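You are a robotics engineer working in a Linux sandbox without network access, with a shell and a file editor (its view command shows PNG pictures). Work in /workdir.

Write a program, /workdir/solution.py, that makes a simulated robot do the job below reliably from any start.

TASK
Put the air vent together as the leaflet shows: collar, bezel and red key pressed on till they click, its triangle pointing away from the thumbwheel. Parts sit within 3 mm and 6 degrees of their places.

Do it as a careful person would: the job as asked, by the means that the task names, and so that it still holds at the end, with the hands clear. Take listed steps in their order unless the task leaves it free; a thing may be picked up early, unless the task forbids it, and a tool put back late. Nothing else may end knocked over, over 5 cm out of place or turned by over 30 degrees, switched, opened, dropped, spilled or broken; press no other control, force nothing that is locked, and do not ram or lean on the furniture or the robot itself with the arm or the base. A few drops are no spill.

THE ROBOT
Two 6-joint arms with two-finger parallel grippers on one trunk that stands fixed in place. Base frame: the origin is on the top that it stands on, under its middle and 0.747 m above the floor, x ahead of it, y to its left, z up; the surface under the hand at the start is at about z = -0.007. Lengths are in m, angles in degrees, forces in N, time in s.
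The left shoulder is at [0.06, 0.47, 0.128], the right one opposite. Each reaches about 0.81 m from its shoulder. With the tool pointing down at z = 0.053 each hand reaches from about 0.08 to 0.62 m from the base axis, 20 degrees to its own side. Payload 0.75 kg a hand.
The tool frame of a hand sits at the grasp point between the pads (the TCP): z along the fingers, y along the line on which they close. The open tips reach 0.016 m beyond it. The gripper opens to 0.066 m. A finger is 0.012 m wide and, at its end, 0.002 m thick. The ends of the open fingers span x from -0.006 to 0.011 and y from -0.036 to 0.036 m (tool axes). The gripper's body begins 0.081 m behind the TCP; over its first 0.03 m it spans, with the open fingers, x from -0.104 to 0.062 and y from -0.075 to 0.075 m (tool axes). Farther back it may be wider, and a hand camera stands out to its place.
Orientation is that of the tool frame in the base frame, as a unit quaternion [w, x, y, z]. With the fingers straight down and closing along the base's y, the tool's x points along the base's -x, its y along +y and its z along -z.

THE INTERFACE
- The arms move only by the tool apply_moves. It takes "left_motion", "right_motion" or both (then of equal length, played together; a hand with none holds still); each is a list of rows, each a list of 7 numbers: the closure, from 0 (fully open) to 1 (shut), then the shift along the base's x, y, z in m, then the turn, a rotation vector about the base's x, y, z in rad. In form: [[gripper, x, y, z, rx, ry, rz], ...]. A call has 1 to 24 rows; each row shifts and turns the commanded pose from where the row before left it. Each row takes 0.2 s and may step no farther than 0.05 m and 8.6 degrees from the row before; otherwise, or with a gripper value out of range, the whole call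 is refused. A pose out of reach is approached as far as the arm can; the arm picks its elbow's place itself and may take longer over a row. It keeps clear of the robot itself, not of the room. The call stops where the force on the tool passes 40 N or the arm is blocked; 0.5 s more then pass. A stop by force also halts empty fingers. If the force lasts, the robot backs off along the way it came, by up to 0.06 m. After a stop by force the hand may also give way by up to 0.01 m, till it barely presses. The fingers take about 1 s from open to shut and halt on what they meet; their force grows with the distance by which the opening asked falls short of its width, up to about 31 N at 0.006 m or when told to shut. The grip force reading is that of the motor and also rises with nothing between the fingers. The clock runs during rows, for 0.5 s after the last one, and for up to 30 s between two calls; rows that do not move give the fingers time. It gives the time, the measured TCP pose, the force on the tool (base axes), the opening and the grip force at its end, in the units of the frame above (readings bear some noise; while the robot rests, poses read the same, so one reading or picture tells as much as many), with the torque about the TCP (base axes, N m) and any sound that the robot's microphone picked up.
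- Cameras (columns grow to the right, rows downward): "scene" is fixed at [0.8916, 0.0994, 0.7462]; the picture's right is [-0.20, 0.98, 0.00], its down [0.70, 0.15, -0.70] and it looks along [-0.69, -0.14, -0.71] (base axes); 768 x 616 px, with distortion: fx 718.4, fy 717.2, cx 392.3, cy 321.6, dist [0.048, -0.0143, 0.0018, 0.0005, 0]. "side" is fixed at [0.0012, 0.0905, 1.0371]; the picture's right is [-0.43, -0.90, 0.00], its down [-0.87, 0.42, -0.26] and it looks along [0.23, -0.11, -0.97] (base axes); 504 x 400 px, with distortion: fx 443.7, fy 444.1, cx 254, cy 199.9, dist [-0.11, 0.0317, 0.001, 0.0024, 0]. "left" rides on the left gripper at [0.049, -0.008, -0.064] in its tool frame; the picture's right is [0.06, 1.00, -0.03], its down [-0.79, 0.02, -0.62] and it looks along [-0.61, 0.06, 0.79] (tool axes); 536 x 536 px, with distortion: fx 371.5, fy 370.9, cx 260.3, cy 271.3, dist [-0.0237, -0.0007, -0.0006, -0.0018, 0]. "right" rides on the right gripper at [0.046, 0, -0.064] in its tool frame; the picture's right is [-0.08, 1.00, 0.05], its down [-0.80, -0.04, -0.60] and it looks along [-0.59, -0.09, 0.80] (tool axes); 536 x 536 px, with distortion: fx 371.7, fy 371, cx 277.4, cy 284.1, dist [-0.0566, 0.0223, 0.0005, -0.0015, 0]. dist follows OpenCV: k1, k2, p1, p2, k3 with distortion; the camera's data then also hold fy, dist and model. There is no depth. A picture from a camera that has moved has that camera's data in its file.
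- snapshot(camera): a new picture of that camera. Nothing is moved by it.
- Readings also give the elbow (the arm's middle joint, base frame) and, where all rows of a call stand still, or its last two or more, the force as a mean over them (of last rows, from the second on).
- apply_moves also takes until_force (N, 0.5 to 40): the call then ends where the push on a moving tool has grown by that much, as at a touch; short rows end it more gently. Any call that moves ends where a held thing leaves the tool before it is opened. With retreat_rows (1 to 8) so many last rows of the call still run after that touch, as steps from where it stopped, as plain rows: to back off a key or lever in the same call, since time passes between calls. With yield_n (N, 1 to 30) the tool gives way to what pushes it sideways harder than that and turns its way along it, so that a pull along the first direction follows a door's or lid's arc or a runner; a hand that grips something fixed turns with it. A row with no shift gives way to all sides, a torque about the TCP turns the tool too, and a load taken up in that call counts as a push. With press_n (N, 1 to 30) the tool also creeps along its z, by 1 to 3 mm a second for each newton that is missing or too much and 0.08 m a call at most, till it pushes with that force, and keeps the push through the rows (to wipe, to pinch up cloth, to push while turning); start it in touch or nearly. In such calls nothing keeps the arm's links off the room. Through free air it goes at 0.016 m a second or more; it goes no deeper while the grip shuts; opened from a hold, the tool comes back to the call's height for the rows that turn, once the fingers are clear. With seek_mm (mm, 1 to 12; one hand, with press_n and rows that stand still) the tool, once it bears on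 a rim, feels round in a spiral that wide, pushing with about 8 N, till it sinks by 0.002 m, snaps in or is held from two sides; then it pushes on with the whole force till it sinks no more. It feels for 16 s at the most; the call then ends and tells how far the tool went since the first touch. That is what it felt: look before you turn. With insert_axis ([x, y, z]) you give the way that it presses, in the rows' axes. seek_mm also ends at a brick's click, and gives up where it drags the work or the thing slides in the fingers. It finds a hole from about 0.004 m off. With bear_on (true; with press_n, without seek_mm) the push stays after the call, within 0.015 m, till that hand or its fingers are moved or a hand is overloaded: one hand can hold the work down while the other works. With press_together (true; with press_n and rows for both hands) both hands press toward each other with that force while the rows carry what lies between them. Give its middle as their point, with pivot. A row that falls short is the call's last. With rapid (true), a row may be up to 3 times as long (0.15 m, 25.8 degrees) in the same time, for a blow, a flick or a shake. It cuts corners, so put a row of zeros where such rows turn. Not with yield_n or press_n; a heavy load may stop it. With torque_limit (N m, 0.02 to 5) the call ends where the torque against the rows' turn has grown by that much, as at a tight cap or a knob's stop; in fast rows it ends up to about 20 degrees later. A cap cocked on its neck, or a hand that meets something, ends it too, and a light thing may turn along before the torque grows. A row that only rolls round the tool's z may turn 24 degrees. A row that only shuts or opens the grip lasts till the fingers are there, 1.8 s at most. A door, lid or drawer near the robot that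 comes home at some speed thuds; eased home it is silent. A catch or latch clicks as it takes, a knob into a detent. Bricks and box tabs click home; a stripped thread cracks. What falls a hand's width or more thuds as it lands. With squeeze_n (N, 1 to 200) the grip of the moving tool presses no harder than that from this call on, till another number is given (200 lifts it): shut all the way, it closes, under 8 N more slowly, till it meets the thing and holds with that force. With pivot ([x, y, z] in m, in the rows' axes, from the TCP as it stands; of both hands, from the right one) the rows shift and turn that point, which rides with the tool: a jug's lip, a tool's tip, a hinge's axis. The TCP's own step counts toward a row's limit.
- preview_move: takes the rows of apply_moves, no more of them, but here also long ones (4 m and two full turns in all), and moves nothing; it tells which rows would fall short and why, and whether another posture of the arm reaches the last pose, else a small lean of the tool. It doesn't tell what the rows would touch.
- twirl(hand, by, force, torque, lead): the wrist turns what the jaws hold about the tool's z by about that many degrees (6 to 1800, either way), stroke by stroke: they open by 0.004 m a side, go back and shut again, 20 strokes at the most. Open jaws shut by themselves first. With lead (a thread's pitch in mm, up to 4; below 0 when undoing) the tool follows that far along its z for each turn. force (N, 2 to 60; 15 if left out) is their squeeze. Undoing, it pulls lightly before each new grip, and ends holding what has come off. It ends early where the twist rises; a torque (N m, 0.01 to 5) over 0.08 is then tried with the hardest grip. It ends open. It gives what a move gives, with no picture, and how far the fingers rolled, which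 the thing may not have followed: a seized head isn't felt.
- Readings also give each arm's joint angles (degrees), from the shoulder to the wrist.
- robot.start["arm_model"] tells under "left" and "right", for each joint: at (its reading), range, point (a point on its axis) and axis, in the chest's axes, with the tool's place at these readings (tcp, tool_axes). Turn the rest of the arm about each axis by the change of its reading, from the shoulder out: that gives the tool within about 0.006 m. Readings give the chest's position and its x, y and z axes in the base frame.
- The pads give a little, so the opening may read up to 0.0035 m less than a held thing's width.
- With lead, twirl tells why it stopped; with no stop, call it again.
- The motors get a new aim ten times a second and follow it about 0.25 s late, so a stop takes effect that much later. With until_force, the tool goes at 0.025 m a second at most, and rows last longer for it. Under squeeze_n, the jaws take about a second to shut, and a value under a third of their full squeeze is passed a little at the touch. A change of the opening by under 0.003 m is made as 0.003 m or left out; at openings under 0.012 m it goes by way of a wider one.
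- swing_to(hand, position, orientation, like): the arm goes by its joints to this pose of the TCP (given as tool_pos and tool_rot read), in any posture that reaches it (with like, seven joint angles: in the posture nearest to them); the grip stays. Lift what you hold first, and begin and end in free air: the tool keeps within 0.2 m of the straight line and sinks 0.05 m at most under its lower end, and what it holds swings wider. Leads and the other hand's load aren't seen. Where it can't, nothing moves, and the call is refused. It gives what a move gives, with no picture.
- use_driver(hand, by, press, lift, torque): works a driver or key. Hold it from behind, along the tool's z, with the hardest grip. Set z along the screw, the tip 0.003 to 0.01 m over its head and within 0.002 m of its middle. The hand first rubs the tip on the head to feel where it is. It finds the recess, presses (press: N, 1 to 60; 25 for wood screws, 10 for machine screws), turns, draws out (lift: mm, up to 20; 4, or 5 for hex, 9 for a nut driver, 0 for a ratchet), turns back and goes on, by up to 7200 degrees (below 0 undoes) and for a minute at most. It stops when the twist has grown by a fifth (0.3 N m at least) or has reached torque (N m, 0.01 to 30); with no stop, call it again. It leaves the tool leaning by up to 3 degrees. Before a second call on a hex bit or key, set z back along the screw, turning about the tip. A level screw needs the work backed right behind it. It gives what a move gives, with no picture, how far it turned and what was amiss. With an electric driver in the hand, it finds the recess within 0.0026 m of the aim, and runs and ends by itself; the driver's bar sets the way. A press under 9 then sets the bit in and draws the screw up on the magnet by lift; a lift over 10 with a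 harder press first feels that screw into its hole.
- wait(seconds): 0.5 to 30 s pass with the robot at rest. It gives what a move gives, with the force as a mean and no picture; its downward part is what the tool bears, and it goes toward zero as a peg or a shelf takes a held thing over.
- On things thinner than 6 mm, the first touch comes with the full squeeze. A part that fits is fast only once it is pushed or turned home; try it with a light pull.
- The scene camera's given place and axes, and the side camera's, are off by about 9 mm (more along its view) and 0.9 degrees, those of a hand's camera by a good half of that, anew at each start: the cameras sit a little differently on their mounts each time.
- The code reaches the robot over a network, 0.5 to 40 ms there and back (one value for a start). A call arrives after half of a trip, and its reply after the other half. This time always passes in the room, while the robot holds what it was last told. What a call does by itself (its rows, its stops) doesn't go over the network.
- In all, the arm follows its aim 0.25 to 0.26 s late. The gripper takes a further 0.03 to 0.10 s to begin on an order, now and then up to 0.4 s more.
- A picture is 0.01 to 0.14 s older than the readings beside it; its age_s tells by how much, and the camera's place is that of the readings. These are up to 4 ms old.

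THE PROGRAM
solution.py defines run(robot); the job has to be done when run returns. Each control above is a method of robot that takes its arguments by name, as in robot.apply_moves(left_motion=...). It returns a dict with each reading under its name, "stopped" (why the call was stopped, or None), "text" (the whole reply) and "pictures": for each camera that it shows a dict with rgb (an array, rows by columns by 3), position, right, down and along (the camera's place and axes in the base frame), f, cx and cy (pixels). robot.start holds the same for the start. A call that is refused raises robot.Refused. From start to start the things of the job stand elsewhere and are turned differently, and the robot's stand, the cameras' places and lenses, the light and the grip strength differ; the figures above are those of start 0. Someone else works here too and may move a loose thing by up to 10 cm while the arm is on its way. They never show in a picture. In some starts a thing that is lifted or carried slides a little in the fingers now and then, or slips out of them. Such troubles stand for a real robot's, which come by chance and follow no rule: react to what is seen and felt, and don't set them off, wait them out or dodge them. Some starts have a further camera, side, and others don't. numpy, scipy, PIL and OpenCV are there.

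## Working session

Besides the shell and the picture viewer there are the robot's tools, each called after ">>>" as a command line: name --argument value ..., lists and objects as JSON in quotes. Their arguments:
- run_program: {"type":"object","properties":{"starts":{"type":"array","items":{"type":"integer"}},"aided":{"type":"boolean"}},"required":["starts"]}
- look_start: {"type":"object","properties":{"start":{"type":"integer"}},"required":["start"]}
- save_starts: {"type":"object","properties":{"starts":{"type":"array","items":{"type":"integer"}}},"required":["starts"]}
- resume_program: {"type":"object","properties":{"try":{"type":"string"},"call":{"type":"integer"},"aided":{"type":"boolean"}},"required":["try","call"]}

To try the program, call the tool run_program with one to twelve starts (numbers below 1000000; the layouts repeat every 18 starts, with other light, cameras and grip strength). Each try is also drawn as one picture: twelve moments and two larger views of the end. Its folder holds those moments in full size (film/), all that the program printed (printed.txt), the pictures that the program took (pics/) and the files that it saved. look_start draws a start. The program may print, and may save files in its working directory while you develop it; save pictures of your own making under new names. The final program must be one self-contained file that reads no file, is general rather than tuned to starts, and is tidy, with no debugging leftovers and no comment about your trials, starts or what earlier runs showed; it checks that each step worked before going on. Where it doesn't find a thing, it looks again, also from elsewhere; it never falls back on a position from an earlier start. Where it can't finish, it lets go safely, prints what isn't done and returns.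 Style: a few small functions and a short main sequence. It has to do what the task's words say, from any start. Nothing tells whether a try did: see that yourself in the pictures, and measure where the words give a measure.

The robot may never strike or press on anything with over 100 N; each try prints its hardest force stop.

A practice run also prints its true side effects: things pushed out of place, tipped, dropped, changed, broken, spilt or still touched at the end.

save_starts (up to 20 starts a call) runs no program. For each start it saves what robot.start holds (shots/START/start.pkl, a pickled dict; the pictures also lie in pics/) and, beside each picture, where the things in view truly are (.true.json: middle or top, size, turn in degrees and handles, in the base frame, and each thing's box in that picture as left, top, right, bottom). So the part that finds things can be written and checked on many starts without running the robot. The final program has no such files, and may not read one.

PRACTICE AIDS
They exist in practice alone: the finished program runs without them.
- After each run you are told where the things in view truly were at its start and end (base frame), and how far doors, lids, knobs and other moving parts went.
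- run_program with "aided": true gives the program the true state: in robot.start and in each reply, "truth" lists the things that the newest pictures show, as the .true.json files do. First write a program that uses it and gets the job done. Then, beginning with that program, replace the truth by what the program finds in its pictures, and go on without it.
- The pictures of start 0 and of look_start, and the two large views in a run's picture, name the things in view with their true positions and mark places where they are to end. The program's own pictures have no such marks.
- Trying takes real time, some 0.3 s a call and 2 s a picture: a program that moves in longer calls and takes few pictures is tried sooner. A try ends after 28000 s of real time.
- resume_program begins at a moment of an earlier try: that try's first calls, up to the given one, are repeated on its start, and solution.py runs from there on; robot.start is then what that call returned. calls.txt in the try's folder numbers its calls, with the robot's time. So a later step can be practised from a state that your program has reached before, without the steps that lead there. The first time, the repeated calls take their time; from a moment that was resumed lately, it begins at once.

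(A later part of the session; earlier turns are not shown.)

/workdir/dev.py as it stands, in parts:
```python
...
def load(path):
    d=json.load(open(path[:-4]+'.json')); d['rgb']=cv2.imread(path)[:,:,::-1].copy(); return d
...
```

```bash
cd /workdir && cat src/a_geom.py src/b_model.py src/c_vision.py
```

```text
"""Puts the air vent together: vanes, collar, slats, thumbwheel, bezel, red key.

Every thing is a model made of boxes whose edges are fitted to the pictures. The hands are steered by what their own
cameras see, since the arms' readings are too rough for the fits. Lengths are in mm, poses are 4 x 4 matrices.
"""
import itertools

import cv2
import numpy as np
from numpy.linalg import inv, norm
from scipy.spatial.transform import Rotation


# ---------------------------------------------------------------- poses

def pose(at=(0, 0, 0), yaw=0.0, pitch=0.0, roll=0.0):
    T = np.eye(4)
    T[:3, :3] = Rotation.from_euler("ZYX", [yaw, pitch, roll], degrees=True).as_matrix()
    T[:3, 3] = at
    return T


def from_step(step):
    """The pose for a shift and a rotation vector (rad)."""
    T = np.eye(4)
    T[:3, :3] = Rotation.from_rotvec(step[3:]).as_matrix()
    T[:3, 3] = step[:3]
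    return T


def to_step(T):
    return np.r_[T[:3, 3], Rotation.from_matrix(T[:3, :3]).as_rotvec()]


def gap(start, end):
    """Shift and rotation vector from one pose to another, in the axes in which both are given."""
    return np.r_[end[:3, 3] - start[:3, 3], Rotation.from_matrix(end[:3, :3] @ start[:3, :3].T).as_rotvec()]


def moved(T, step):
    out = from_step(np.r_[0, 0, 0, step[3:]]) @ T
    out[:3, 3] = T[:3, 3] + step[:3]
    return out


def raised(T, by):
    return pose((0, 0, by)) @ T


def apply(T, points):
    return np.asarray(points) @ T[:3, :3].T + T[:3, 3]


def yaw_of(T):
    return np.degrees(np.arctan2(T[1, 0], T[0, 0]))


def unit(v):
    return v / (norm(v, axis=-1, keepdims=True) + 1e-9)


# ---------------------------------------------------------------- shapes

# Rough (red, blue) values of a material's top faces and of its side faces.
PAINTS = {"table": ((60, 120), (60, 120)), "wood": ((200, 125), (120, 60)), "black": ((48, 55), (9, 9)),
          "grey": ((125, 140), (48, 55)), "chrome": ((180, 190), (70, 85)), "white": ((235, 235), (140, 135)),
          "shaded": ((165, 160), (140, 135)), "red": ((220, 45), (150, 20))}
SHADES = np.log(np.array(list(PAINTS.values()), float) + 15)


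class Shape:
    """A union of boxes, each with a pose, half sizes and a paint."""

    def __init__(self, boxes=()):
        self.boxes = list(boxes)
        self.poses = np.array([b[0] for b in self.boxes], np.float32).reshape(-1, 4, 4)
        self.halves = np.array([b[1] for b in self.boxes], np.float32).reshape(-1, 3)
        self.paints = np.array([list(PAINTS).index(b[2]) for b in self.boxes], int)
        self._edges = None

    def __add__(self, other):
        return Shape(self.boxes + other.boxes)

    def at(self, T):
        return Shape((T @ B, half, paint) for B, half, paint in self.boxes)

    def scaled(self, by):
        return Shape((pose(B[:3, 3] * (by - 1)) @ B, half * by, paint) for B, half, paint in self.boxes)

    def local(self, points):
        """The points in every box's own axes: boxes by points by 3."""
        return (np.float32(points)[None] - self.poses[:, None, :3, 3]) @ self.poses[:, :3, :3]

    def distance(self, points):
        return norm(np.maximum(np.abs(self.local(points)) - self.halves[:, None], 0), axis=2).min(0)

    def paint_at(self, points):
        inside = (np.abs(self.local(points)) < self.halves[:, None]).all(2)
        return np.where(inside.any(0), self.paints[inside.argmax(0)], 0)

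    def edges(self):
        """Points on the creases and paint borders, and the directions in which these run."""
        if self._edges is None:
            spacing = np.clip(self.halves.max() / 15, 1.5, 3.5)
            found = []
            for B, half, _ in self.boxes:
                for k, a, b in itertools.product(range(3), (-1, 1), (-1, 1)):
                    (along, u, v), size = np.roll(B[:3, :3].T, -k, 0), np.roll(half, -k)
                    n = int(round(2 * size[0] / spacing))
                    middle = B[:3, 3] + a * size[1] * u + b * size[2] * v
                    found += [(middle + size[0] * ((2 * i + 1) / n - 1) * along, along, u, v) for i in range(n)]
            points, along, u, v = np.array(found).transpose(1, 0, 2)
            around = np.sort([self.paint_at(points + a * u + b * v) for a in (-.3, .3) for b in (-.3, .3)], axis=0)
            solid = (around > 0).sum(0)
            keep = (solid % 2 == 1) | ((solid == 2) & (around[2] != around[3]))
            self._edges = points[keep], along[keep]
        return self._edges

    def cast(self, eye, rays, shrink=0.0):
        """How far along each ray it meets the shape, and the shade there (the table's where it misses)."""
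        start = self.local([eye])
        slope = 1 / (np.float32(rays)[None] @ self.poses[:, :3, :3] + np.float32(1e-9))
        middle, reach = -start * slope, np.abs(slope) * (self.halves[:, None] - shrink)
        near, far = middle - reach, middle + reach
        enter = np.maximum(np.maximum(near[..., 0], near[..., 1]), near[..., 2])
        enter[(enter > np.minimum(np.minimum(far[..., 0], far[..., 1]), far[..., 2])) | (enter < 0)] = np.inf
        hit, each = enter.argmin(0), np.arange(len(rays))
        upright = np.abs(self.poses[hit, 2, near[hit, each].argmax(1)]) < 0.5
        return enter[hit, each], SHADES[np.where(enter[hit, each] < np.inf, self.paints[hit], 0), upright.astype(int)]


def box(xs, ys, zs, paint):
    """A box from three ranges; a single number stands for minus to plus that much."""
    spans = np.array([(-s, s) if np.isscalar(s) else sorted(s) for s in (xs, ys, zs)], float)
    return Shape([(pose(spans.mean(1)), (spans[:, 1] - spans[:, 0]) / 2, paint)])


def union(shapes):
    return Shape(b for shape in shapes for b in shape.boxes)


def twice(shape):
    return shape + shape.at(pose(yaw=180))


def frame(outer, inner, zs, paint):
    return twice(box(outer[0], (inner[1], outer[1]), zs, paint) + box((inner[0], outer[0]), inner[1], zs, paint))


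def comb(half, ys, zs, notches, paint):
    """A wall along x with notches in its top."""
    ends = [-half] + [x + side * 3.4 for x in notches for side in (-1, 1)] + [half]
    teeth = [box(ends[i:i + 2], ys, (zs[1] - ND, zs[1]), paint) for i in range(0, len(ends), 2)]
    return union(teeth) + box(half, ys, (zs[0], zs[1] - ND), paint)


def drum(half, radius, sides, paint):
    """A cylinder along x."""
    plank = box(half, radius * np.tan(np.pi / sides), radius, paint)
    return union(plank.at(pose(roll=360 * i / sides)) for i in range(sides // 2))

ND=5.5

# ---------------------------------------------------------------- fitting shapes to pictures

TO_FEATURES = np.array([[0.5, 0.7], [0.5, -0.7]], np.float32)  # log (red, blue) to brightness and warmth


class View:
    """A picture freed of distortion, with its camera's pose and a mask of the pixels that can be used."""

    def __init__(self, picture):
        self.focal = np.array([picture["f"], picture.get("fy", picture["f"])])
        self.centre = np.array([picture["cx"], picture["cy"]])
        K = np.array([[self.focal[0], 0, self.centre[0]], [0, self.focal[1], self.centre[1]], [0, 0, 1]])
        lens, rgb = np.array(picture.get("dist", np.zeros(5)), float), np.ascontiguousarray(picture["rgb"], np.uint8)
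        self.rgb = cv2.undistort(rgb, K, lens)
        filled = cv2.undistort(np.full(rgb.shape[:2], 255, np.uint8), K, lens) // 255
        self.mask = cv2.erode(filled, np.ones((7, 7)), borderValue=0)
        self.pose = pose(1000 * np.array(picture["position"]))
        axes = np.column_stack([picture[k] for k in ("right", "down", "along")])
        self.pose[:3, :3] = Rotation.from_matrix(axes).as_matrix()
        self.red_blue = cv2.GaussianBlur(np.float32(self.rgb[..., ::2]), (0, 0), 0.7)
        self.step = 2 if self.pose[2, 3] < 500 else 1
        self._slopes, self._maps = None, {}

    def project(self, points):
        """Pixels of points given in the camera's frame."""
        return points[..., :2] / np.maximum(points[..., 2:], 1) * self.focal + self.centre

    def usable(self, pixels):
        return read(self.mask, pixels[None], cv2.INTER_NEAREST)[0] > 0

    def edge_map(self, way, hue):
        """From 0 to 1, where an edge faces in one of 16 directions with one of 4 kinds of contrast."""
        if self._slopes is None:
            features = np.log(self.red_blue + 15) @ TO_FEATURES
            features = cv2.GaussianBlur(features, (0, 0), 0.5 * self.step)[::self.step, ::self.step]
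            mask = self.mask[::self.step, ::self.step, None]
            self._slopes = [cv2.Sobel(features, -1, 1 - k, k) / 8 * mask for k in (0, 1)]
        if (way, hue) not in self._maps:
            gx, gy = (s @ np.float32([np.cos(hue * np.pi / 4), np.sin(hue * np.pi / 4)]) for s in self._slopes)
            c, s = np.float32([np.cos(way * np.pi / 8), np.sin(way * np.pi / 8)])
            strength = np.clip((c * gx + s * gy - 1.5 * np.abs(c * gy - s * gx) - 0.01) / 0.06, 0, 1)
            self._maps[way, hue] = (cv2.dilate(strength, np.ones((3, 3))) + strength) / 2
        return self._maps[way, hue]


def read(image, pixels, how=cv2.INTER_LINEAR):
    return cv2.remap(image, np.float32(pixels[..., 0]), np.float32(pixels[..., 1]), how)


def outline(view, shape, T, others=None, most=900):
    """The shape's edge points that should show when it stands at T: points, normals in the picture, contrasts."""
    to_camera = inv(view.pose) @ T
    points, along = shape.edges()
    pixels = view.project(apply(to_camera, points))
    keep = np.flatnonzero(view.usable(pixels))
    keep = np.random.default_rng(0).permutation(keep)[:2 * most]
    points, pixels = points[keep], pixels[keep]
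    run = view.project(apply(to_camera, points + along[keep])) - pixels
    normals = unit(run)[:, ::-1] * [1, -1]
    scene = shape + others.at(inv(T)) if others else shape
    eye, depth = inv(to_camera)[:3, 3], apply(to_camera, points)[:, 2:]
    aside = np.c_[normals / view.focal * depth, 0 * depth] @ to_camera[:3, :3] * 1.2
    contrast = (scene.cast(eye, points + aside - eye)[1] - scene.cast(eye, points - aside - eye)[1]) @ TO_FEATURES
    keep = (scene.cast(eye, points - eye, 0.1)[0] > 1) & (norm(contrast, axis=1) > 0.25)
    keep &= norm(run, axis=1) * depth[:, 0] / view.focal[0] > 0.35
    return points[keep], normals[keep], unit(contrast[keep])


def motion(view, T, points):
    """Pixels of a shape's points, and how they move with a shift and a turn of the shape: points by 2 by 6."""
    arms = points @ T[:3, :3].T
    p = apply(inv(view.pose), arms + T[:3, 3])
    by_shift = (np.eye(2, 3) - (p[:, :2] / p[:, 2:])[..., None] * [0, 0, 1]) * (view.focal / p[:, 2:])[..., None]
    by_shift = by_shift @ view.pose[:3, :3].T
    return view.project(p), np.concatenate([by_shift, np.cross(arms[:, None], by_shift)], axis=2)


def nearest_edges(view, pixels, normals, contrasts, width):
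    """For each expected edge, the offset along its normal of the likeliest real one, and its clearness (0 to 1)."""
    offsets = np.arange(-int(2 * width) - 3, int(2 * width) + 4)
    line, side = pixels[:, None] + offsets[:, None] * normals[:, None], normals[:, None, ::-1] * [1.5, -1.5]
    profile = sum(read(view.red_blue, line + k * side) for k in (-1, 0, 1)) / 3
    slope = np.gradient(profile, axis=1) / (profile.mean(1, keepdims=True) + 15)
    slope = (slope @ TO_FEATURES * contrasts[:, None]).sum(2)
    left, mid, right = slope[:, :-2], slope[:, 1:-1], slope[:, 2:]
    peaks = (mid >= left) & (mid > right) & (mid > 0.012) & (read(view.mask, line[:, 1:-1], cv2.INTER_NEAREST) > 0)
    clear = peaks * mid / (np.abs(mid) + 0.03)
    where = offsets[1:-1] + np.clip((right - left) / (4 * mid - 2 * left - 2 * right + 1e-9), -.5, .5)
    best = np.arange(len(pixels)), (clear * np.exp(-0.5 * (where / width) ** 2)).argmax(1)
    return where[best], clear[best]


def shift_scores(view, pixels, normals, contrasts, reach):
    """How well the edges match for each shift of up to reach (columns, rows) cells of the edge maps."""
    hues = np.round(np.arctan2(contrasts[:, 1], contrasts[:, 0]) * 4 / np.pi).astype(int) % 8
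    ways = (np.round(np.arctan2(normals[:, 1], normals[:, 0]) * 8 / np.pi).astype(int) + 8 * (hues // 4)) % 16
    total = np.zeros((2 * reach[1] + 1, 2 * reach[0] + 1), np.float32)
    corners = (np.round(pixels / view.step).astype(int) - reach).tolist()
    for (x, y), way, hue in zip(corners, ways.tolist(), (hues % 4).tolist()):
        patch = view.edge_map(way, hue)[max(y, 0):max(y + len(total), 0), max(x, 0):max(x + len(total[0]), 0)]
        top, left = max(-y, 0), max(-x, 0)
        total[top:top + patch.shape[0], left:left + patch.shape[1]] += patch
    return total / max(len(pixels), 1)


def doubt(shift, turn):
    """The covariance of a pose from its likely errors along and about the base's axes (mm, degrees)."""
    return np.diag(np.r_[np.ones(3) * shift, np.radians(np.ones(3) * turn)] ** 2)


def rough_fits(view, shape, guess, spread, others, count):
    """The poses within the spread at which the shape's edges match best."""
    points, normals, contrasts = outline(view, shape, guess, others, 250)
    if len(points) < 12:
        return []
    pixels, J = motion(view, guess, points)
    root = np.linalg.cholesky(spread)
    _, sizes, modes = np.linalg.svd(((J - J.mean(0)) @ root).reshape(-1, 6) / len(points) ** .5, full_matrices=False)
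    cell = max(1.5 * view.step, np.prod(sizes[:3] + 1) ** (1 / 3) / 1.5)
    grid = np.array(list(itertools.product(*[np.arange(-int(3 * s / cell), int(3 * s / cell) + 1) * cell / s
                                             for s in sizes])))
    reach = np.minimum(3 * norm(J.mean(0) @ root, axis=1) / view.step + 1, 70).astype(int)
    tries = []
    for amounts in grid[np.argsort(norm(grid, axis=1))[:min((norm(grid, axis=1) < 3).sum(), 300)]]:
        bent = motion(view, moved(guess, root @ modes.T @ amounts), points)[0]
        bent += pixels.mean(0) - bent.mean(0)
        _, score, _, peak = cv2.minMaxLoc(shift_scores(view, bent, normals, contrasts, reach))
        tries.append((score, bent + (peak - reach) * view.step))
    poses = []
    for _, wanted in sorted(tries, key=lambda t: -t[0])[:count]:
        T = guess
        for _ in range(3):
            pixels, J = motion(view, T, points)
            J, miss = J.reshape(-1, 6) / 8, (wanted - pixels).ravel() / 8
            T = moved(T, np.linalg.solve(J.T @ J + inv(spread), J.T @ miss + inv(spread) @ gap(T, guess)))
        poses.append(T)
    return poses


class Fit:
    """A shape's pose in a picture, the share of its edges that were found there, and the pose's covariance."""

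    def __init__(self, T, score=0.0, spread=None, count=0):
        self.pose, self.score, self.spread, self.count = T, score, spread, count


def polish(view, shape, T, guess, spread, others):
    """Draws the shape's edges onto those of the picture."""
    prior = inv(spread)
    for widths in ((3, 3, 2, 2), (1.5, 1.5, 1.2, 1.2)):
        points, normals, contrasts = outline(view, shape, T, others)
        if len(points) < 12:
            return Fit(guess)
        for width in widths:
            pixels, J = motion(view, T, points)
            miss, clear = nearest_edges(view, pixels, normals, contrasts, width)
            J = (J * normals[..., None]).sum(1)
            weighted = J.T * clear / (1 + (miss / width) ** 2) ** 2 / 3
            T = moved(T, np.linalg.solve(weighted @ J + prior, weighted @ miss + prior @ gap(T, guess)))
    found = np.minimum(2 * clear, 1) * np.exp(-0.5 * (miss / (0.4 + 0.5 * view.step)) ** 2)
    return Fit(T, found.mean(), inv(weighted @ J + prior), len(points))


def fit(view, shape, guess, spread, others=None, count=3):
    """Finds a shape near a guess. Others is what else stands in the picture, in the base frame."""
    fits = [polish(view, shape, T, guess, spread, others) for T in rough_fits(view, shape, guess, spread, others, count)]
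    return max(fits, key=lambda f: f.score, default=Fit(guess))
```

```bash
cd /workdir && cat src/d_kin.py src/e_fingers.py dev.py mont.py models0.py ex_lib.py
```

```text
# ---------------------------------------------------------------- an arm's joints

class Chain:
    """The six joints of an arm (rad), after the robot's own arm model."""

    def __init__(self, start, side):
        model = start["arm_model"][side]
        self.used = [i for i, axis in enumerate(model["axis"]) if any(axis)]
        chest = pose(1000 * np.array(start["chest position"]))
        self.axes = unit(np.array(model["axis"])[self.used])
        self.points = apply(chest, 1000 * np.array(model["point"])[self.used])
        self.rest, self.ranges = (np.radians(model[key])[self.used] for key in ("at", "range"))
        self.tool = chest @ pose(1000 * np.array(model["tcp"]))
        self.tool[:3, :3] = Rotation.from_matrix(np.transpose(model["tool_axes"])).as_matrix()

    def forward(self, joints):
        """The tool's pose, how it moves with each joint, and where the joints are."""
        T, points, axes = np.eye(4), [], []
        turns = Rotation.from_rotvec(self.axes * (joints - self.rest)[:, None]).as_matrix()
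        for point, axis, turn in zip(self.points, self.axes, turns):
            points.append(apply(T, point))
            axes.append(T[:3, :3] @ axis)
            T[:3, 3] += T[:3, :3] @ (point - turn @ point)
            T[:3, :3] = T[:3, :3] @ turn
        T, points, axes = T @ self.tool, np.array(points), np.array(axes)
        return T, np.c_[np.cross(axes, T[:3, 3] - points), axes].T, points

    def inverse(self, target, joints):
        """The joints near the given ones that put the tool at the target, or None."""
        for _ in range(25):
            T, J, _ = self.forward(joints)
            miss = gap(T, target) * LEVER
            if norm(miss) < 0.01:
                return joints
            J = J * LEVER[:, None]
            step = np.linalg.solve(J.T @ J + np.eye(6) * norm(miss), J.T @ miss)
            joints = joints + step / max(1, np.abs(step).max() / 0.6)
        return None

LEVER = np.array([1, 1, 1, 150, 150, 150])

# ---------------------------------------------------------------- the fingers in a hand's picture

def finger(side, width, back=40):
    """The corners of a finger's last stretch in the tool's frame: four at the tip, four farther back."""
    tip = np.array([(x, y, 16) for x in (-5, 5) for y in (0, 1.5)])
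    root = np.array([(x, y, -24) for x in (-19.1, 13) for y in (3.9, 19.4)])
    return (np.r_[tip, tip + (root - tip) * back / 40] + [0, width / 2, 0]) * [1, side, 1]


def hide_fingers(view, mount, width):
    for side in (-1, 1):
        hull = cv2.convexHull(np.int32(view.project(apply(inv(mount), finger(side, width, 80)))))
        cv2.fillConvexPoly(view.mask, hull, 0)
        cv2.polylines(view.mask, [hull], True, 0, 9)


def fit_mount(view, given, width):
    """The camera's pose in the tool's frame, from the outline of the dark fingers, and the share of it found."""
    view.pose, T, prior = given, np.eye(4), inv(doubt(5, 0.3))
    for search in (20, 15, 10, 8, 5, 3, 2, 1.5, 1.5):
        points, normals = [], []
        for side in (-1, 1):
            corners = finger(side, width, 30)
            pixels = motion(view, T, corners)[0]
            hull = cv2.convexHull(np.float32(pixels), returnPoints=False)[:, 0]
            for a, b in zip(hull, np.roll(hull, -1)):
                n = int(norm(pixels[b] - pixels[a]) / 2) * (min(a, b) < 4)
                points += list(np.linspace(corners[a], corners[b], n))
                normals += [unit(pixels[b] - pixels[a])[::-1] * [1, -1]] * n
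        (pixels, J), normals = motion(view, T, np.array(points)), np.array(normals)
        miss, clear = nearest_edges(view, pixels, normals, np.tile([1.0, 0], (len(points), 1)), search)
        J = (J * normals[..., None]).sum(1)
        weighted = J.T * clear / (1 + (miss / search) ** 2) ** 2 / 3
        T = moved(T, np.linalg.solve(weighted @ J + prior, weighted @ miss - prior @ to_step(T)))
    return inv(T) @ given, np.mean((np.abs(miss) < 1.5) & (clear > 0.3))

import os
os.environ['OMP_NUM_THREADS']=os.environ['OPENBLAS_NUM_THREADS']='1'
import json, glob, pickle, time, sys
for _f in sorted(glob.glob('/workdir/src/[a-y]_*.py')): exec(compile(open(_f).read(),_f,'exec'))
from mont import mont
np.set_printoptions(precision=2,suppress=True,linewidth=200)
def load(path):
    d=json.load(open(path[:-4]+'.json')); d['rgb']=cv2.imread(path)[:,:,::-1].copy(); return d
def draw(view,items,z=2,gamma=0.7,text='',crop=False):
    im=(255*(view.rgb[:,:,::-1]/255)**gamma).astype(np.uint8)
    im[view.mask==0]=im[view.mask==0]*0.7+[0,40,0]
    im=cv2.resize(im,None,fx=z,fy=z,interpolation=cv2.INTER_CUBIC); allp=[]
    for k,it in enumerate(items):
        p,n,c=outline(view,*it,most=3000)
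        if len(p)==0: continue
        px=motion(view,it[1],p)[0]; m,cl=nearest_edges(view,px,n,c,1.2); allp.append(px)
        for q,nn,mm,cc in zip(px,n,m,cl):
            q=(q+.5)*z-.5; t=np.array([nn[1],-nn[0]])*1.5
            cv2.line(im,tuple(np.int32((q-t)*16)),tuple(np.int32((q+t)*16)),[(0,255,0),(255,255,0),(0,255,255)][k%3] if abs(mm)<1.5 and cc>0.25 else (0,0,255),1,cv2.LINE_AA,4)
    if crop and allp:
        a=np.vstack(allp); lo=np.maximum(a.min(0)-15,0)*z; hi=(a.max(0)+15)*z; im=im[int(lo[1]):int(hi[1]),int(lo[0]):int(hi[0])].copy()
    if view.step==2: im=cv2.rotate(im,cv2.ROTATE_180)
    cv2.putText(im,text,(3,16),0,0.55,(0,255,255),1)
    return im
import cv2, numpy as np, sys
def mont(files,out,cols=3,scale=1.0,rot=False,gamma=1.0):
    ims=[cv2.imread(f) if isinstance(f,str) else f for f in files]
    if rot: ims=[cv2.rotate(i,cv2.ROTATE_180) for i in ims]
    if gamma!=1: ims=[(255*(i/255.)**gamma).astype(np.uint8) for i in ims]
    ims=[cv2.resize(i,None,fx=scale,fy=scale,interpolation=cv2.INTER_CUBIC if scale>1 else cv2.INTER_AREA) for i in ims]
    H=max(i.shape[0] for i in ims); W=max(i.shape[1] for i in ims)
    rows=(len(ims)+cols-1)//cols
    M=np.zeros((H*rows,W*cols,3),np.uint8)
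    for k,i in enumerate(ims):
        M[k//cols*H:k//cols*H+i.shape[0],k%cols*W:k%cols*W+i.shape[1]]=i
        if isinstance(files[k],str): cv2.putText(M,files[k].split('/')[-1][:-4],(k%cols*W+3,k//cols*H+14),0,0.5,(0,255,255),1)
    cv2.imwrite(out,M)
if __name__=='__main__':
    import argparse
    a=argparse.ArgumentParser(); a.add_argument('files',nargs='+'); a.add_argument('-o',default='v/m.png'); a.add_argument('-c',type=int,default=3); a.add_argument('-s',type=float,default=1); a.add_argument('-r',action='store_true'); a.add_argument('-g',type=float,default=1)
    a=a.parse_args(); mont(a.files,a.o,a.c,a.s,a.r,a.g)
from dev import *
import dev
P0=dict(ND=5.5,bx=118,by=66,bt=8,cx0=41,cx1=77,cy=53,ch=15,ex=102,ey=22,vb=34,vt=2,vtop=10.5,sb=66,st=2,stc=2.2,strip=3,tabx=15,tab0=8,pinz=24.8,floor=3,
 ch0=36,sk=2.8,skh=9,bh=14,bskh=9,boss_x=9,boss_y=7.5,boss_h=5,boss_c=22,pad0=6,wr=17,wh=6,hub=4.5,hubh=10,vp=32,sp=30,sl=61,vl=80)
def build(p):
    g=type('P',(),p); dev.ND=g.ND
    Q=pose(yaw=90)
    housing=twice(box((90.3,g.ex),g.ey,(0,g.ch),'wood')+union(box((s*g.cx0,s*g.cx1),(41.3,g.cy),(0,g.ch),'wood') for s in(-1,1)))+box(g.bx,g.by,(-g.bt,0),'wood')
    housing+=union(comb(90,(s*36,s*41),(0,36),range(-69,36,26),'black') for s in(-1,1))+box((-90,-85),36,(0,36),'black')+box((51,90),36,(0,36),'black')
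    vane=box(g.vb,g.vt,(g.vtop-28,g.vtop),'grey')+twice(box((g.vb,40),2,2,'grey'))
    slat=box(g.sb,g.st,(g.vtop-28,g.vtop-g.strip),'black')+box(g.sb,g.stc,(g.vtop-g.strip,g.vtop),'chrome')+twice(box((g.sb,72),2,2,'black'))
    tab=box(g.tabx,4,(g.tab0,g.vtop+6),'chrome')
    def stand(half,length,places): return (twice(comb(length,(half-5,half),(0,28),places,'white'))+box(length,half-5,(0,g.floor),'shaded')).at(Q)
    vp=np.arange(-2,3)*g.vp; sp=np.arange(-1.5,2)*g.sp
    vanes=stand(41,g.vl,vp)+union(vane.at(pose((0,y,g.pinz))) for y in vp)
    slats=stand(73,g.sl,sp)+union(slat.at(pose((0,y,g.pinz))) for y in sp)+tab.at(pose((0,sp[0],g.pinz)))
    sk=(90+g.sk,41+g.sk)
    collar=twice(box(90,(36,41),(6,g.ch0),'grey'))+union(comb(36,(-x-5,-x),(6,g.ch0),n,'grey').at(Q) for x,n in[(-90,(-27,-9,9,27)),(51,(-27,-9,9,27)),(56,(-14,)),(85,(-14,))])+frame(sk,(90,41),(0,g.skh),'grey')
    bezel=frame((90,41),(85,36),(6,g.bh),'chrome')+frame(sk,(90,41),(0,g.bskh),'chrome')+box((51,61),36,(6,g.bh),'chrome')+box((61,85),(g.pad0,36),(6,g.bh),'chrome')+box(g.boss_x,g.boss_y,(g.bh,g.bh+g.boss_h),'black').at(pose((73,g.boss_c,0)))
    wheel=drum(g.wh,g.wr,24,'black')+drum(g.hubh,g.hub,8,'black')+box(16,2,2,'black')
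    return dict(housing=housing,vanes=vanes,slats=slats,collar=collar,bezel=bezel,wheel=wheel)
S=0.987
TR=dict(housing=pose((300,-69,-1.9),-92),vanes=pose((312,181,-9.8),-2),slats=pose((234,-369,-9.8),-95),collar=pose((456,175,-9.8),-78),bezel=pose((404,-296,-9.8),-106),wheel=pose((444,-48,7),-70))
def views():
    L=pickle.load(open('data/004_start6/log.pkl','rb')); F=[f for f in sorted(glob.glob('data/004_start6/pics/*.png')) if '/000_' not in f]
    out=[]
    for l,f in zip(L,F):
        v=View(load(f)); v.log=l; v.name=f[-13:-4]
        if l['cam']=='right': polys=[[(0,0),(92,0),(219,330),(214,374),(0,306)],[(643,0),(608,0),(484,315),(498,357),(643,312)]]
        else: polys=[[(0,0),(76,0),(201,358),(194,398),(0,328)],[(643,0),(566,0),(461,350),(474,391),(643,330)]]
        if l['cam'] in('left','right'):
            for p in polys: cv2.fillPoly(v.mask,[np.int32(535-np.array(p)/1.2)],0)
        out.append(v)
    return out
if __name__=='__main__':
    M={k:m.scaled(S) for k,m in build(P0).items()}; res=[]
    for v in views():
        tag=v.log['tag']
        if tag not in M: continue
        t=time.time(); f=fit(v,M[tag],TR[tag],doubt(10,2.5)); 
        cam=TR[tag]@inv(f.pose)@v.pose; g=gap(v.pose,cam)
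        print(v.name,tag,round(f.score,2),f.count,'cam err',g[:3],np.degrees(g[3:]),'t',round(time.time()-t,2))
        res.append((v.name,tag,f.pose,f.score))
        cv2.imwrite(f'v/f_{tag}_{v.name.strip("/")}.png',draw(v,[(M[tag],f.pose)],2,crop=True))
    pickle.dump(res,open('data/fits0.pkl','wb'))
import numpy as np, pickle, time
from scipy.spatial.transform import Rotation as Rot
def quat2R(q): return Rot.from_quat([q[1],q[2],q[3],q[0]]).as_matrix()
DOWN=np.diag([-1.,1,-1])
def ori(yaw,pitch=0,roll=0):
    return Rot.from_euler('ZYX',[yaw,pitch,roll],degrees=True).as_matrix()@DOWN
LOG=[]
class X:
    def __init__(s,robot):
        s.r=robot; st=robot.start; s.last=st
        s.cmd={h:(np.array(st[h+'_tool_pos']),quat2R(st[h+'_tool_rot'])) for h in('left','right')}
        s.g={'left':0,'right':0}
    def go(s,h,p,R,g=None,step=0.03,hold=0,**kw):
        if g is not None: s.g[h]=g
        p=np.array(p,float)
        p0,R0=s.cmd[h]; d=p-p0; r=Rot.from_matrix(R@R0.T).as_rotvec()
        n=int(max(1,np.ceil(np.linalg.norm(d)/step),np.ceil(np.linalg.norm(r)/0.13)))
        rows=[[s.g[h],*(d/n),*(r/n)]]*n+[[s.g[h],0,0,0,0,0,0]]*hold
        for i in range(0,len(rows),24):
            o=s.r.apply_moves(**{h+'_motion':rows[i:i+24]},**kw)
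        s.cmd[h]=(p,R); s.last=o
        print('GO',h,np.round(p,4),'err',np.round(1000*(np.array(o[h+'_tool_pos'])-p),1),np.round(np.degrees(Rot.from_matrix(quat2R(o[h+'_tool_rot'])@R.T).as_rotvec()),2),o[h+'_force'],o[h+'_gripper_width'],o['stopped'])
        return o
    def snap(s,c,tag=''):
        o=s.r.snapshot(camera=c); LOG.append(dict(cam=c,tag=tag,pic=o['pictures'][c],truth=o.get('truth'),read={k:v for k,v in s.last.items() if k not in('pictures','truth')})); return o
    def view(s,h,target,yaw,pitch,dist,tag,roll=0,up=0.25):
        R=ori(yaw,pitch,roll); a=np.array([-0.6,0,0.8])+up*np.array([0.8,0,0.6]); a/=np.linalg.norm(a)
        cam=np.array(target)-dist*(R@a); p=cam-R@np.array([0.05,0,-0.066])
        if p[2]<0.07: print('low',p); p[2]=0.07
        s.go(h,p,R,hold=2); s.snap(h,tag)
    def save(s): pickle.dump(LOG,open('log.pkl','wb'))
```

View /workdir/start0/pics/000_scene.png

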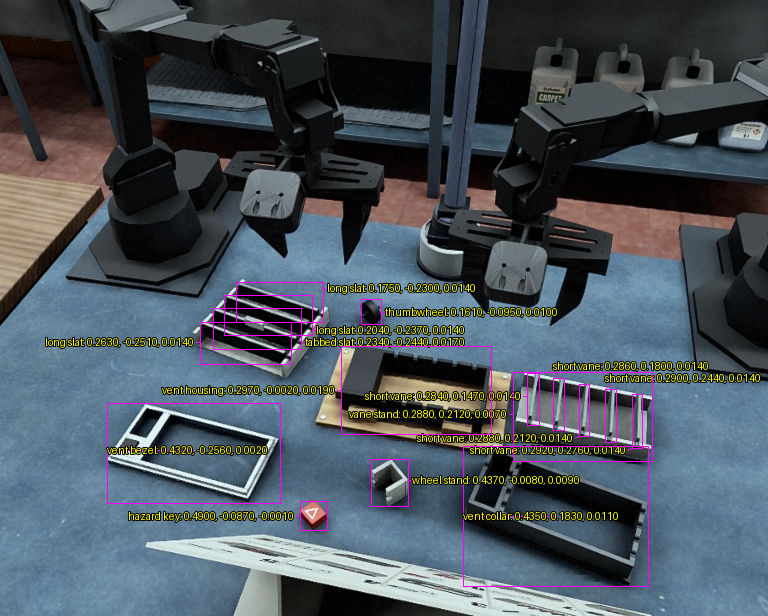

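```bash
cd /workdir && ls data/004_start6/pics | tr '\n' ' '; ls shots/0 shots/0/pics; cat shots/0/pics/*scene.true.json | python3 -c "
import json,sys
d=json.load(sys.stdin)
print(type(d))
for x in (d if isinstance(d,list) else d.items()): print(x)
"; python3 -c "
import pickle
r=pickle.load(open('data/fits1.pkl','rb'))
print(r[0] if not isinstance(r,dict) else r.keys())
"; cat bundle.py
```

```text
000_left.json 000_left.png 000_right.json 000_right.png 000_scene.json 000_scene.png 000_side.json 000_side.png 003_right.json 003_right.png 006_right.json 006_right.png 008_right.json 008_right.png 010_right.json 010_right.png 012_right.json 012_right.png 015_right.json 015_right.png 017_right.json 017_right.png 019_right.json 019_right.png 022_right.json 022_right.png 024_right.json 024_right.png 027_right.json 027_right.png 029_right.json 029_right.png 031_right.json 031_right.png 034_right.json 034_right.png 036_right.json 036_right.png 038_right.json 038_right.png 041_right.json 041_right.png 043_right.json 043_right.png 045_right.json 045_right.png 048_right.json 048_right.png 050_right.json 050_right.png 052_right.json 052_right.png 055_right.json 055_right.png 057_right.json 057_right.png 059_right.json 059_right.png 062_right.json 062_right.png 064_right.json 064_right.png 066_right.json 066_right.png 069_right.json 069_right.png 071_right.json 071_right.png 075_left.json 075_left.png 077_left.json 077_left.png 080_left.json 080_left.png 082_left.json 082_left.png 084_left.json 084_left.png 087_left.json 087_left.png 089_left.json 089_left.png 092_left.json 092_left.png 094_left.json 094_left.png 096_left.json 096_left.png 099_left.json 099_left.png 101_left.json 101_left.png 103_left.json 103_left.png 106_left.json 106_left.png 108_left.json 108_left.png 110_left.json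 110_left.png 114_left.json 114_left.png 116_left.json 116_left.png 119_scene.json 119_scene.png 120_side.json 120_side.png shots/0:
pics
start.pkl

shots/0/pics:
000_left.json
000_left.png
000_left.true.json
000_right.json
000_right.png
000_right.true.json
000_scene.json
000_scene.png
000_scene.true.json
000_side.json
000_side.png
000_side.true.json
<class 'dict'>
('time_s', 0.0)
('things', [{'name': 'short vane', 'centre': [0.292, 0.276, 0.014], 'size': [0.081, 0.005, 0.028], 'yaw': 177.0, 'tilt': 0, 'foot_top_z': [0.0, 0.028], 'box': [632, 394, 642, 448]}, {'name': 'short vane', 'centre': [0.29, 0.244, 0.014], 'size': [0.081, 0.005, 0.028], 'yaw': 177.0, 'tilt': 0, 'foot_top_z': [0.0, 0.028], 'box': [605, 389, 616, 442]}, {'name': 'short vane', 'centre': [0.288, 0.212, 0.014], 'size': [0.081, 0.005, 0.028], 'yaw': 177.0, 'tilt': 0, 'foot_top_z': [0.0, 0.028], 'box': [579, 384, 589, 436]}, {'name': 'short vane', 'centre': [0.286, 0.18, 0.014], 'size': [0.081, 0.005, 0.028], 'yaw': 177.0, 'tilt': 0, 'foot_top_z': [0.0, 0.028], 'box': [553, 378, 564, 430]}, {'name': 'short vane', 'centre': [0.284, 0.147, 0.014], 'size': [0.081, 0.005, 0.028], 'yaw': 177.0, 'tilt': 0, 'foot_top_z': [0.0, 0.028], 'box': [527, 373, 539, 425]}, {'name': 'long slat', 'centre': [0.204, -0.237, 0.014], 'size': [0.145, 0.005, 0.028], 'yaw': 77.0, 'tilt': 0, 'foot_top_z': [0.0, 0.028], 'box': [224, 295, 312, 335]}, {'name': 'tabbed slat', 'centre': [0.234, -0.244, 0.017], 'size': [0.145, 0.008, 0.034], 'yaw': -103.0, 'tilt': 0, 'foot_top_z': [0.0, 0.034], 'box': [213, 308, 301, 349]}, {'name': 'long slat', 'centre': [0.175, -0.23, 0.014], 'size': [0.145, 0.005, 0.028], 'yaw': 77.0, 'tilt': 0, 'foot_top_z': [0.0, 0.028], 'box': [236, 282, 323, 322]}, {'name': 'long slat', 'centre': [0.263, -0.251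, 0.014], 'size': [0.145, 0.005, 0.028], 'yaw': -103.0, 'tilt': 0, 'foot_top_z': [0.0, 0.028], 'box': [200, 322, 291, 364]}, {'name': 'thumbwheel', 'centre': [0.161, -0.095, 0.01], 'size': [0.032, 0.034, 0.034], 'yaw': -39.0, 'tilt': 0, 'foot_top_z': [-0.007, 0.027], 'box': [361, 299, 381, 324]}, {'name': 'vent collar', 'centre': [0.435, 0.183, 0.011], 'size': [0.187, 0.088, 0.036], 'yaw': -102.0, 'tilt': 0, 'foot_top_z': [-0.007, 0.029], 'box': [463, 446, 648, 586]}, {'name': 'vent bezel', 'centre': [0.432, -0.256, 0.002], 'size': [0.187, 0.088, 0.019], 'yaw': -95.0, 'tilt': 0, 'foot_top_z': [-0.007, 0.012], 'box': [107, 403, 280, 503]}, {'name': 'hazard key', 'centre': [0.49, -0.087, -0.001], 'size': [0.024, 0.021, 0.013], 'yaw': 54.0, 'tilt': 0, 'foot_top_z': [-0.007, 0.006], 'box': [300, 501, 327, 530]}, {'name': 'vane stand', 'centre': [0.288, 0.212, 0.007], 'size': [0.083, 0.161, 0.028], 'yaw': -3.0, 'tilt': 0, 'foot_top_z': [-0.007, 0.021], 'box': [513, 372, 652, 461]}, {'name': 'vent housing', 'centre': [0.297, -0.002, 0.019], 'size': [0.181, 0.083, 0.036], 'yaw': -90.0, 'tilt': 0, 'foot_top_z': [0.001, 0.037], 'box': [341, 346, 491, 434]}, {'name': 'wheel stand', 'centre': [0.437, -0.008, 0.009], 'size': [0.034, 0.032, 0.028], 'yaw': -134.0, 'tilt': 90, 'foot_top_z': [-0.007, 0.025], 'box': [371, 459, 408, 506]}])
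{'ND': np.float64(6.175990820672818), 'bx': np.float64(117.79737181729146), 'by': np.float64(65.7853662271639), 'bt': np.float64(7.2063110021656875), 'cx0': np.float64(42.38070321614151), 'cx1': np.float64(77.85069781331775), 'cy': np.float64(53.60922101245361), 'ch': np.float64(14.992715757312174), 'ex': np.float64(102.59411869379274), 'ey': np.float64(24.774579454660284), 'vb': np.float64(35.0347389129835), 'vt': np.float64(1.6904697884697737), 'vtop': np.float64(10.66168169003212), 'sb': np.float64(66.1087094388158), 'st': np.float64(0.6514329660489345), 'stc': np.float64(1.9654728798513752), 'strip': np.float64(0.4070641050288633), 'tabx': np.float64(14.364148004733133), 'tab0': np.float64(5.1568216156877265), 'pinz': np.float64(24.75464350135844), 'floor': np.float64(3.649809971653204), 'ch0': np.float64(37.06590037604754), 'sk': np.float64(2.7323597647649556), 'skh': np.float64(8.447151633906442), 'bh': np.float64(17.060111680929346), 'bskh': np.float64(10.7849623519252), 'boss_x': np.float64(8.757583497644019), 'boss_y': np.float64(7.323614157267505), 'boss_h': np.float64(4.718730481908528), 'boss_c': np.float64(22.055433964622427), 'pad0': np.float64(5.615005910949037), 'wr': np.float64(16.96867021537618), 'wh': np.float64(5.996526528240227), 'hub': np.float64(4.780128693575913), 'hubh': np.float64(11.014628492870521), 'vp': np.float64(32.0021132851067), 'sp': np.float64(29.951395468901133), 'sl': np.float64(60.97379666135228), 'vl': np.float64(80.04454983970003)}
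from models0 import *
from scipy.spatial import cKDTree
def bundle(build,p,obs,S,iters=5,sig=2.0,keys=None):
    keys=keys or list(p); p0=dict(p); p=dict(p)
    for it in range(iters):
        M={k:m.scaled(S) for k,m in build(p).items()}
        D={k:np.zeros((len(m.edges()[0]),3,len(keys))) for k,m in M.items()}
        for i,k in enumerate(keys):
            q=dict(p); q[k]+=0.004
            for n,m in build(q).items():
                m=m.scaled(S)
                if np.allclose(m.halves,M[n].halves,atol=1e-5,rtol=0) and np.allclose(m.poses,M[n].poses,atol=1e-5,rtol=0): continue
                a=M[n].edges()[0]; b=m.edges()[0]; d,j=cKDTree(b).query(a); D[n][:,:,i]=(b[j]-a)/0.004*(d<0.03)[:,None]
        A=np.eye(len(keys))/sig**2; B=np.array([p0[k]-p[k] for k in keys])/sig**2; sc=[]
        w_=[3,2.5,2,1.5,1.2,1.2,1.2,1.2][it]
        for o in obs:
            v,tag,T=o[:3]; f=polish(v,M[tag],T,T,doubt(5,2),None); T=o[2]=f.pose; sc.append(f.score)
            pts,n,c=outline(v,M[tag],T,most=3000); px,J=motion(v,T,pts); miss,cl=nearest_edges(v,px,n,c,w_)
            J=(J*n[...,None]).sum(1); j=cKDTree(M[tag].edges()[0]).query(pts)[1]
            Jp=np.einsum('ni,nik->nk',J[:,:3]@T[:3,:3],D[tag][j]); w=cl/(1+(miss/w_)**2)**2
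            Hpp=J.T*w@J+inv(doubt(5,2))*.3; Hpk=J.T*w@Jp
            A+=Jp.T*w@Jp-Hpk.T@inv(Hpp)@Hpk; B+=Jp.T*w@miss-Hpk.T@inv(Hpp)@(J.T*w@miss)
        d=np.linalg.solve(A,B)
        for k,x in zip(keys,d): p[k]+=x*1.2
        print(it,np.mean(sc))
    print({k:round(float(p[k]),2) for k in keys}); print(np.sqrt(np.diag(inv(A))))
    return p
if __name__=='__main__':
    V={v.name:v for v in views()}
    obs=[[V[n],t,T] for n,t,T,s in pickle.load(open('data/fits0.pkl','rb'))]
    p=bundle(build,{k:v+0.013 for k,v in P0.items()},obs,S,7)
    pickle.dump((p,[(o[0].name,o[1],o[2]) for o in obs]),open('data/fits1.pkl','wb'))
    M={k:m.scaled(S) for k,m in build(p).items()}
    for v,tag,T in obs: cv2.imwrite(f'v/f_{tag}_{v.name.strip("/")}.png',draw(v,[(M[tag],T)],2,crop=True))
```

```bash
cd /workdir && P=data/004_start6/pics; python3 mont.py $P/008_right.png $P/015_right.png $P/031_right.png $P/050_right.png $P/069_right.png $P/080_left.png $P/099_left.png $P/114_left.png $P/116_left.png -r -g 0.75 -c 3
```

```text
(no output)
```

View /workdir/v/m.png

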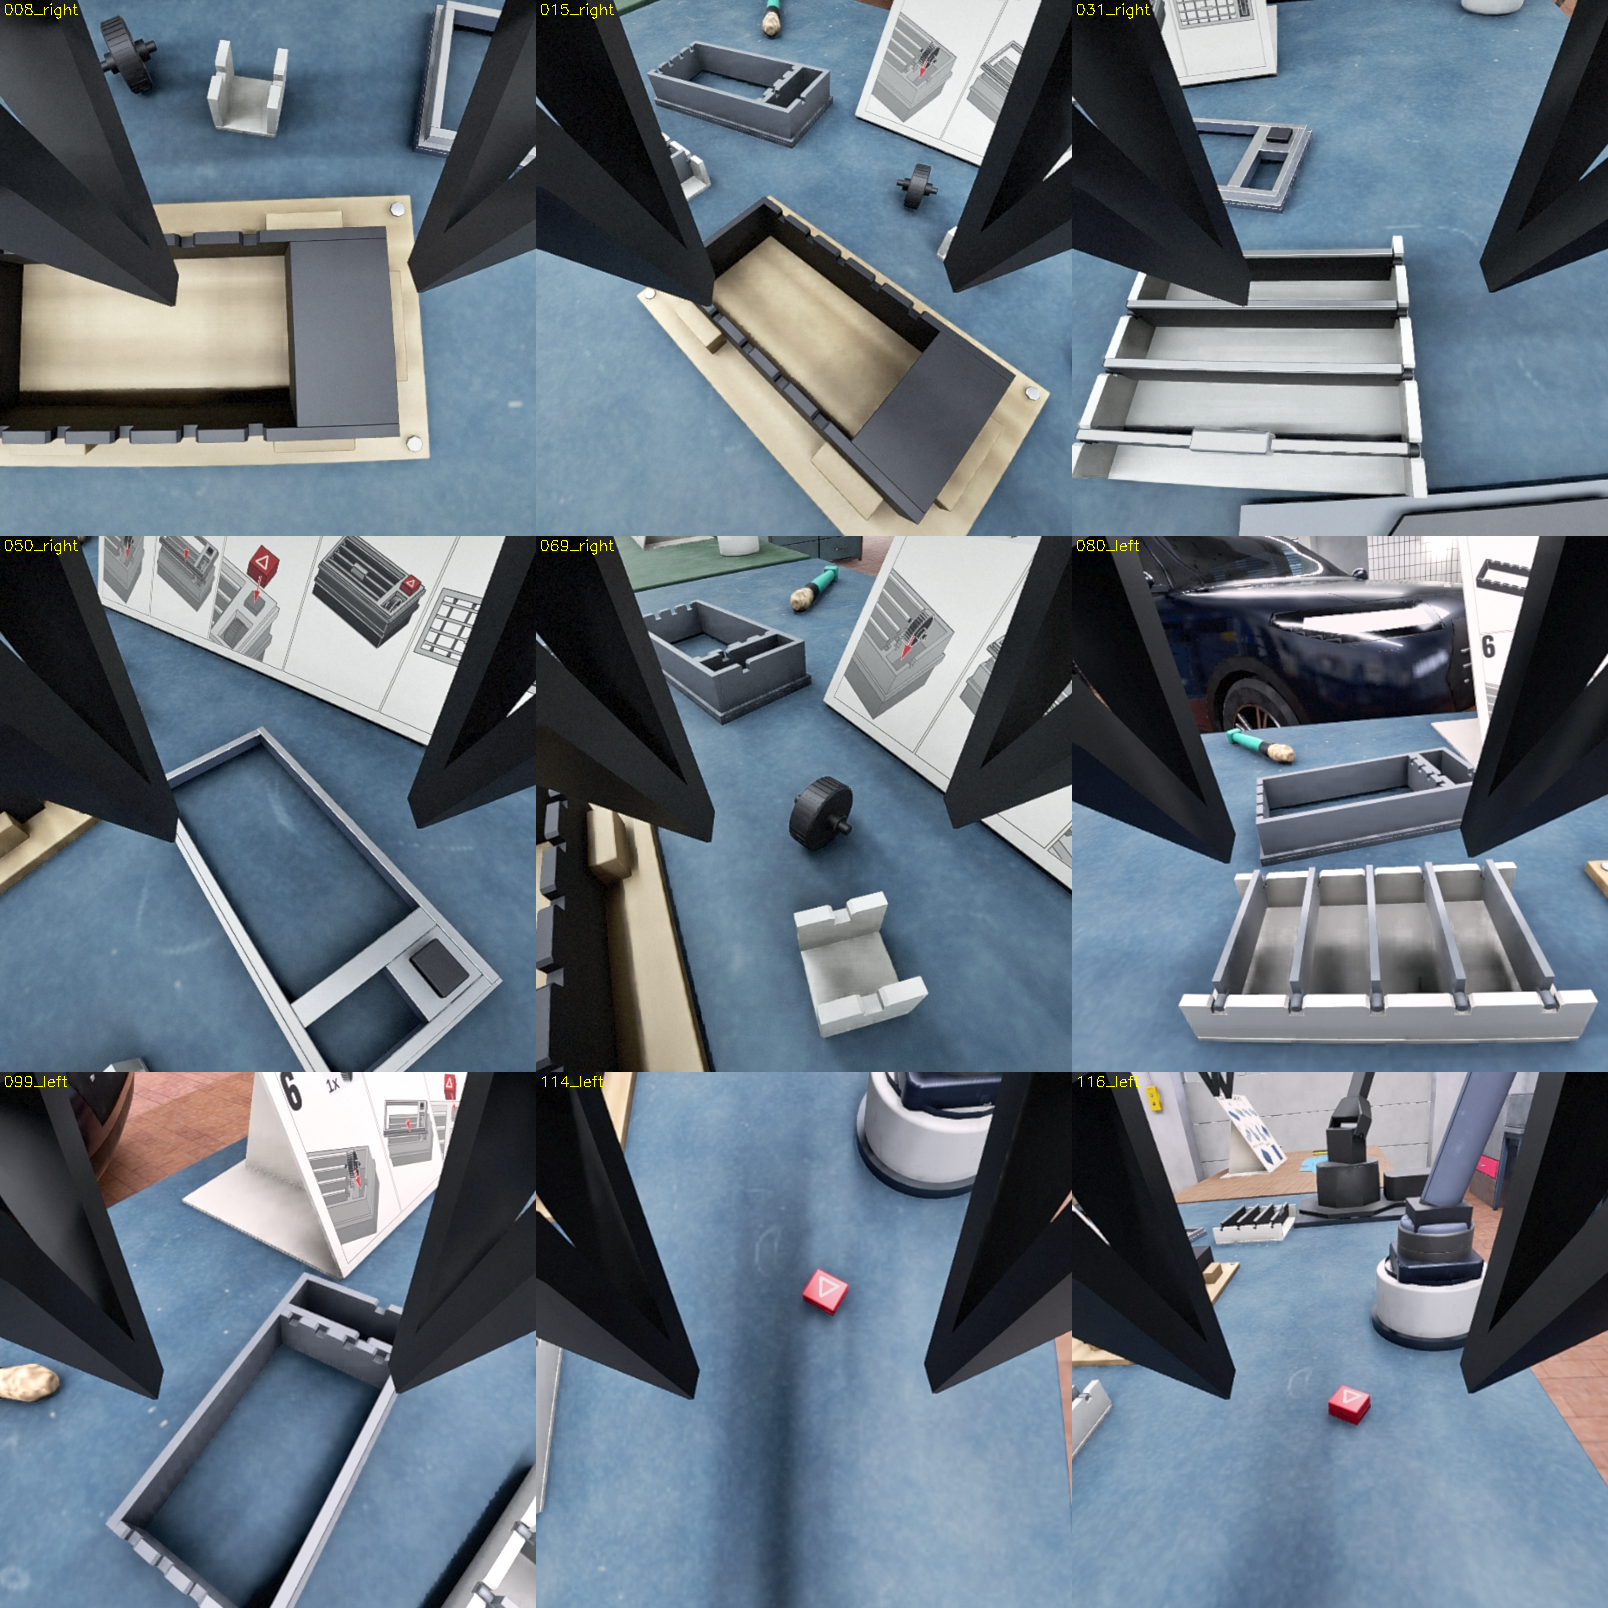

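```bash
cd /workdir && ls runs/003_start0/pics/*.png | tr '\n' ' '; python3 mont.py runs/003_start0/pics/*.png -r -c 6 -s 0.45
```

```text
runs/003_start0/pics/000_left.png runs/003_start0/pics/000_right.png runs/003_start0/pics/000_scene.png runs/003_start0/pics/000_side.png runs/003_start0/pics/003_right.png runs/003_start0/pics/005_right.png runs/003_start0/pics/008_right.png runs/003_start0/pics/011_left.png runs/003_start0/pics/014_left.png runs/003_start0/pics/016_left.png runs/003_start0/pics/018_left.png runs/003_start0/pics/020_scene.png runs/003_start0/pics/021_side.png 
```

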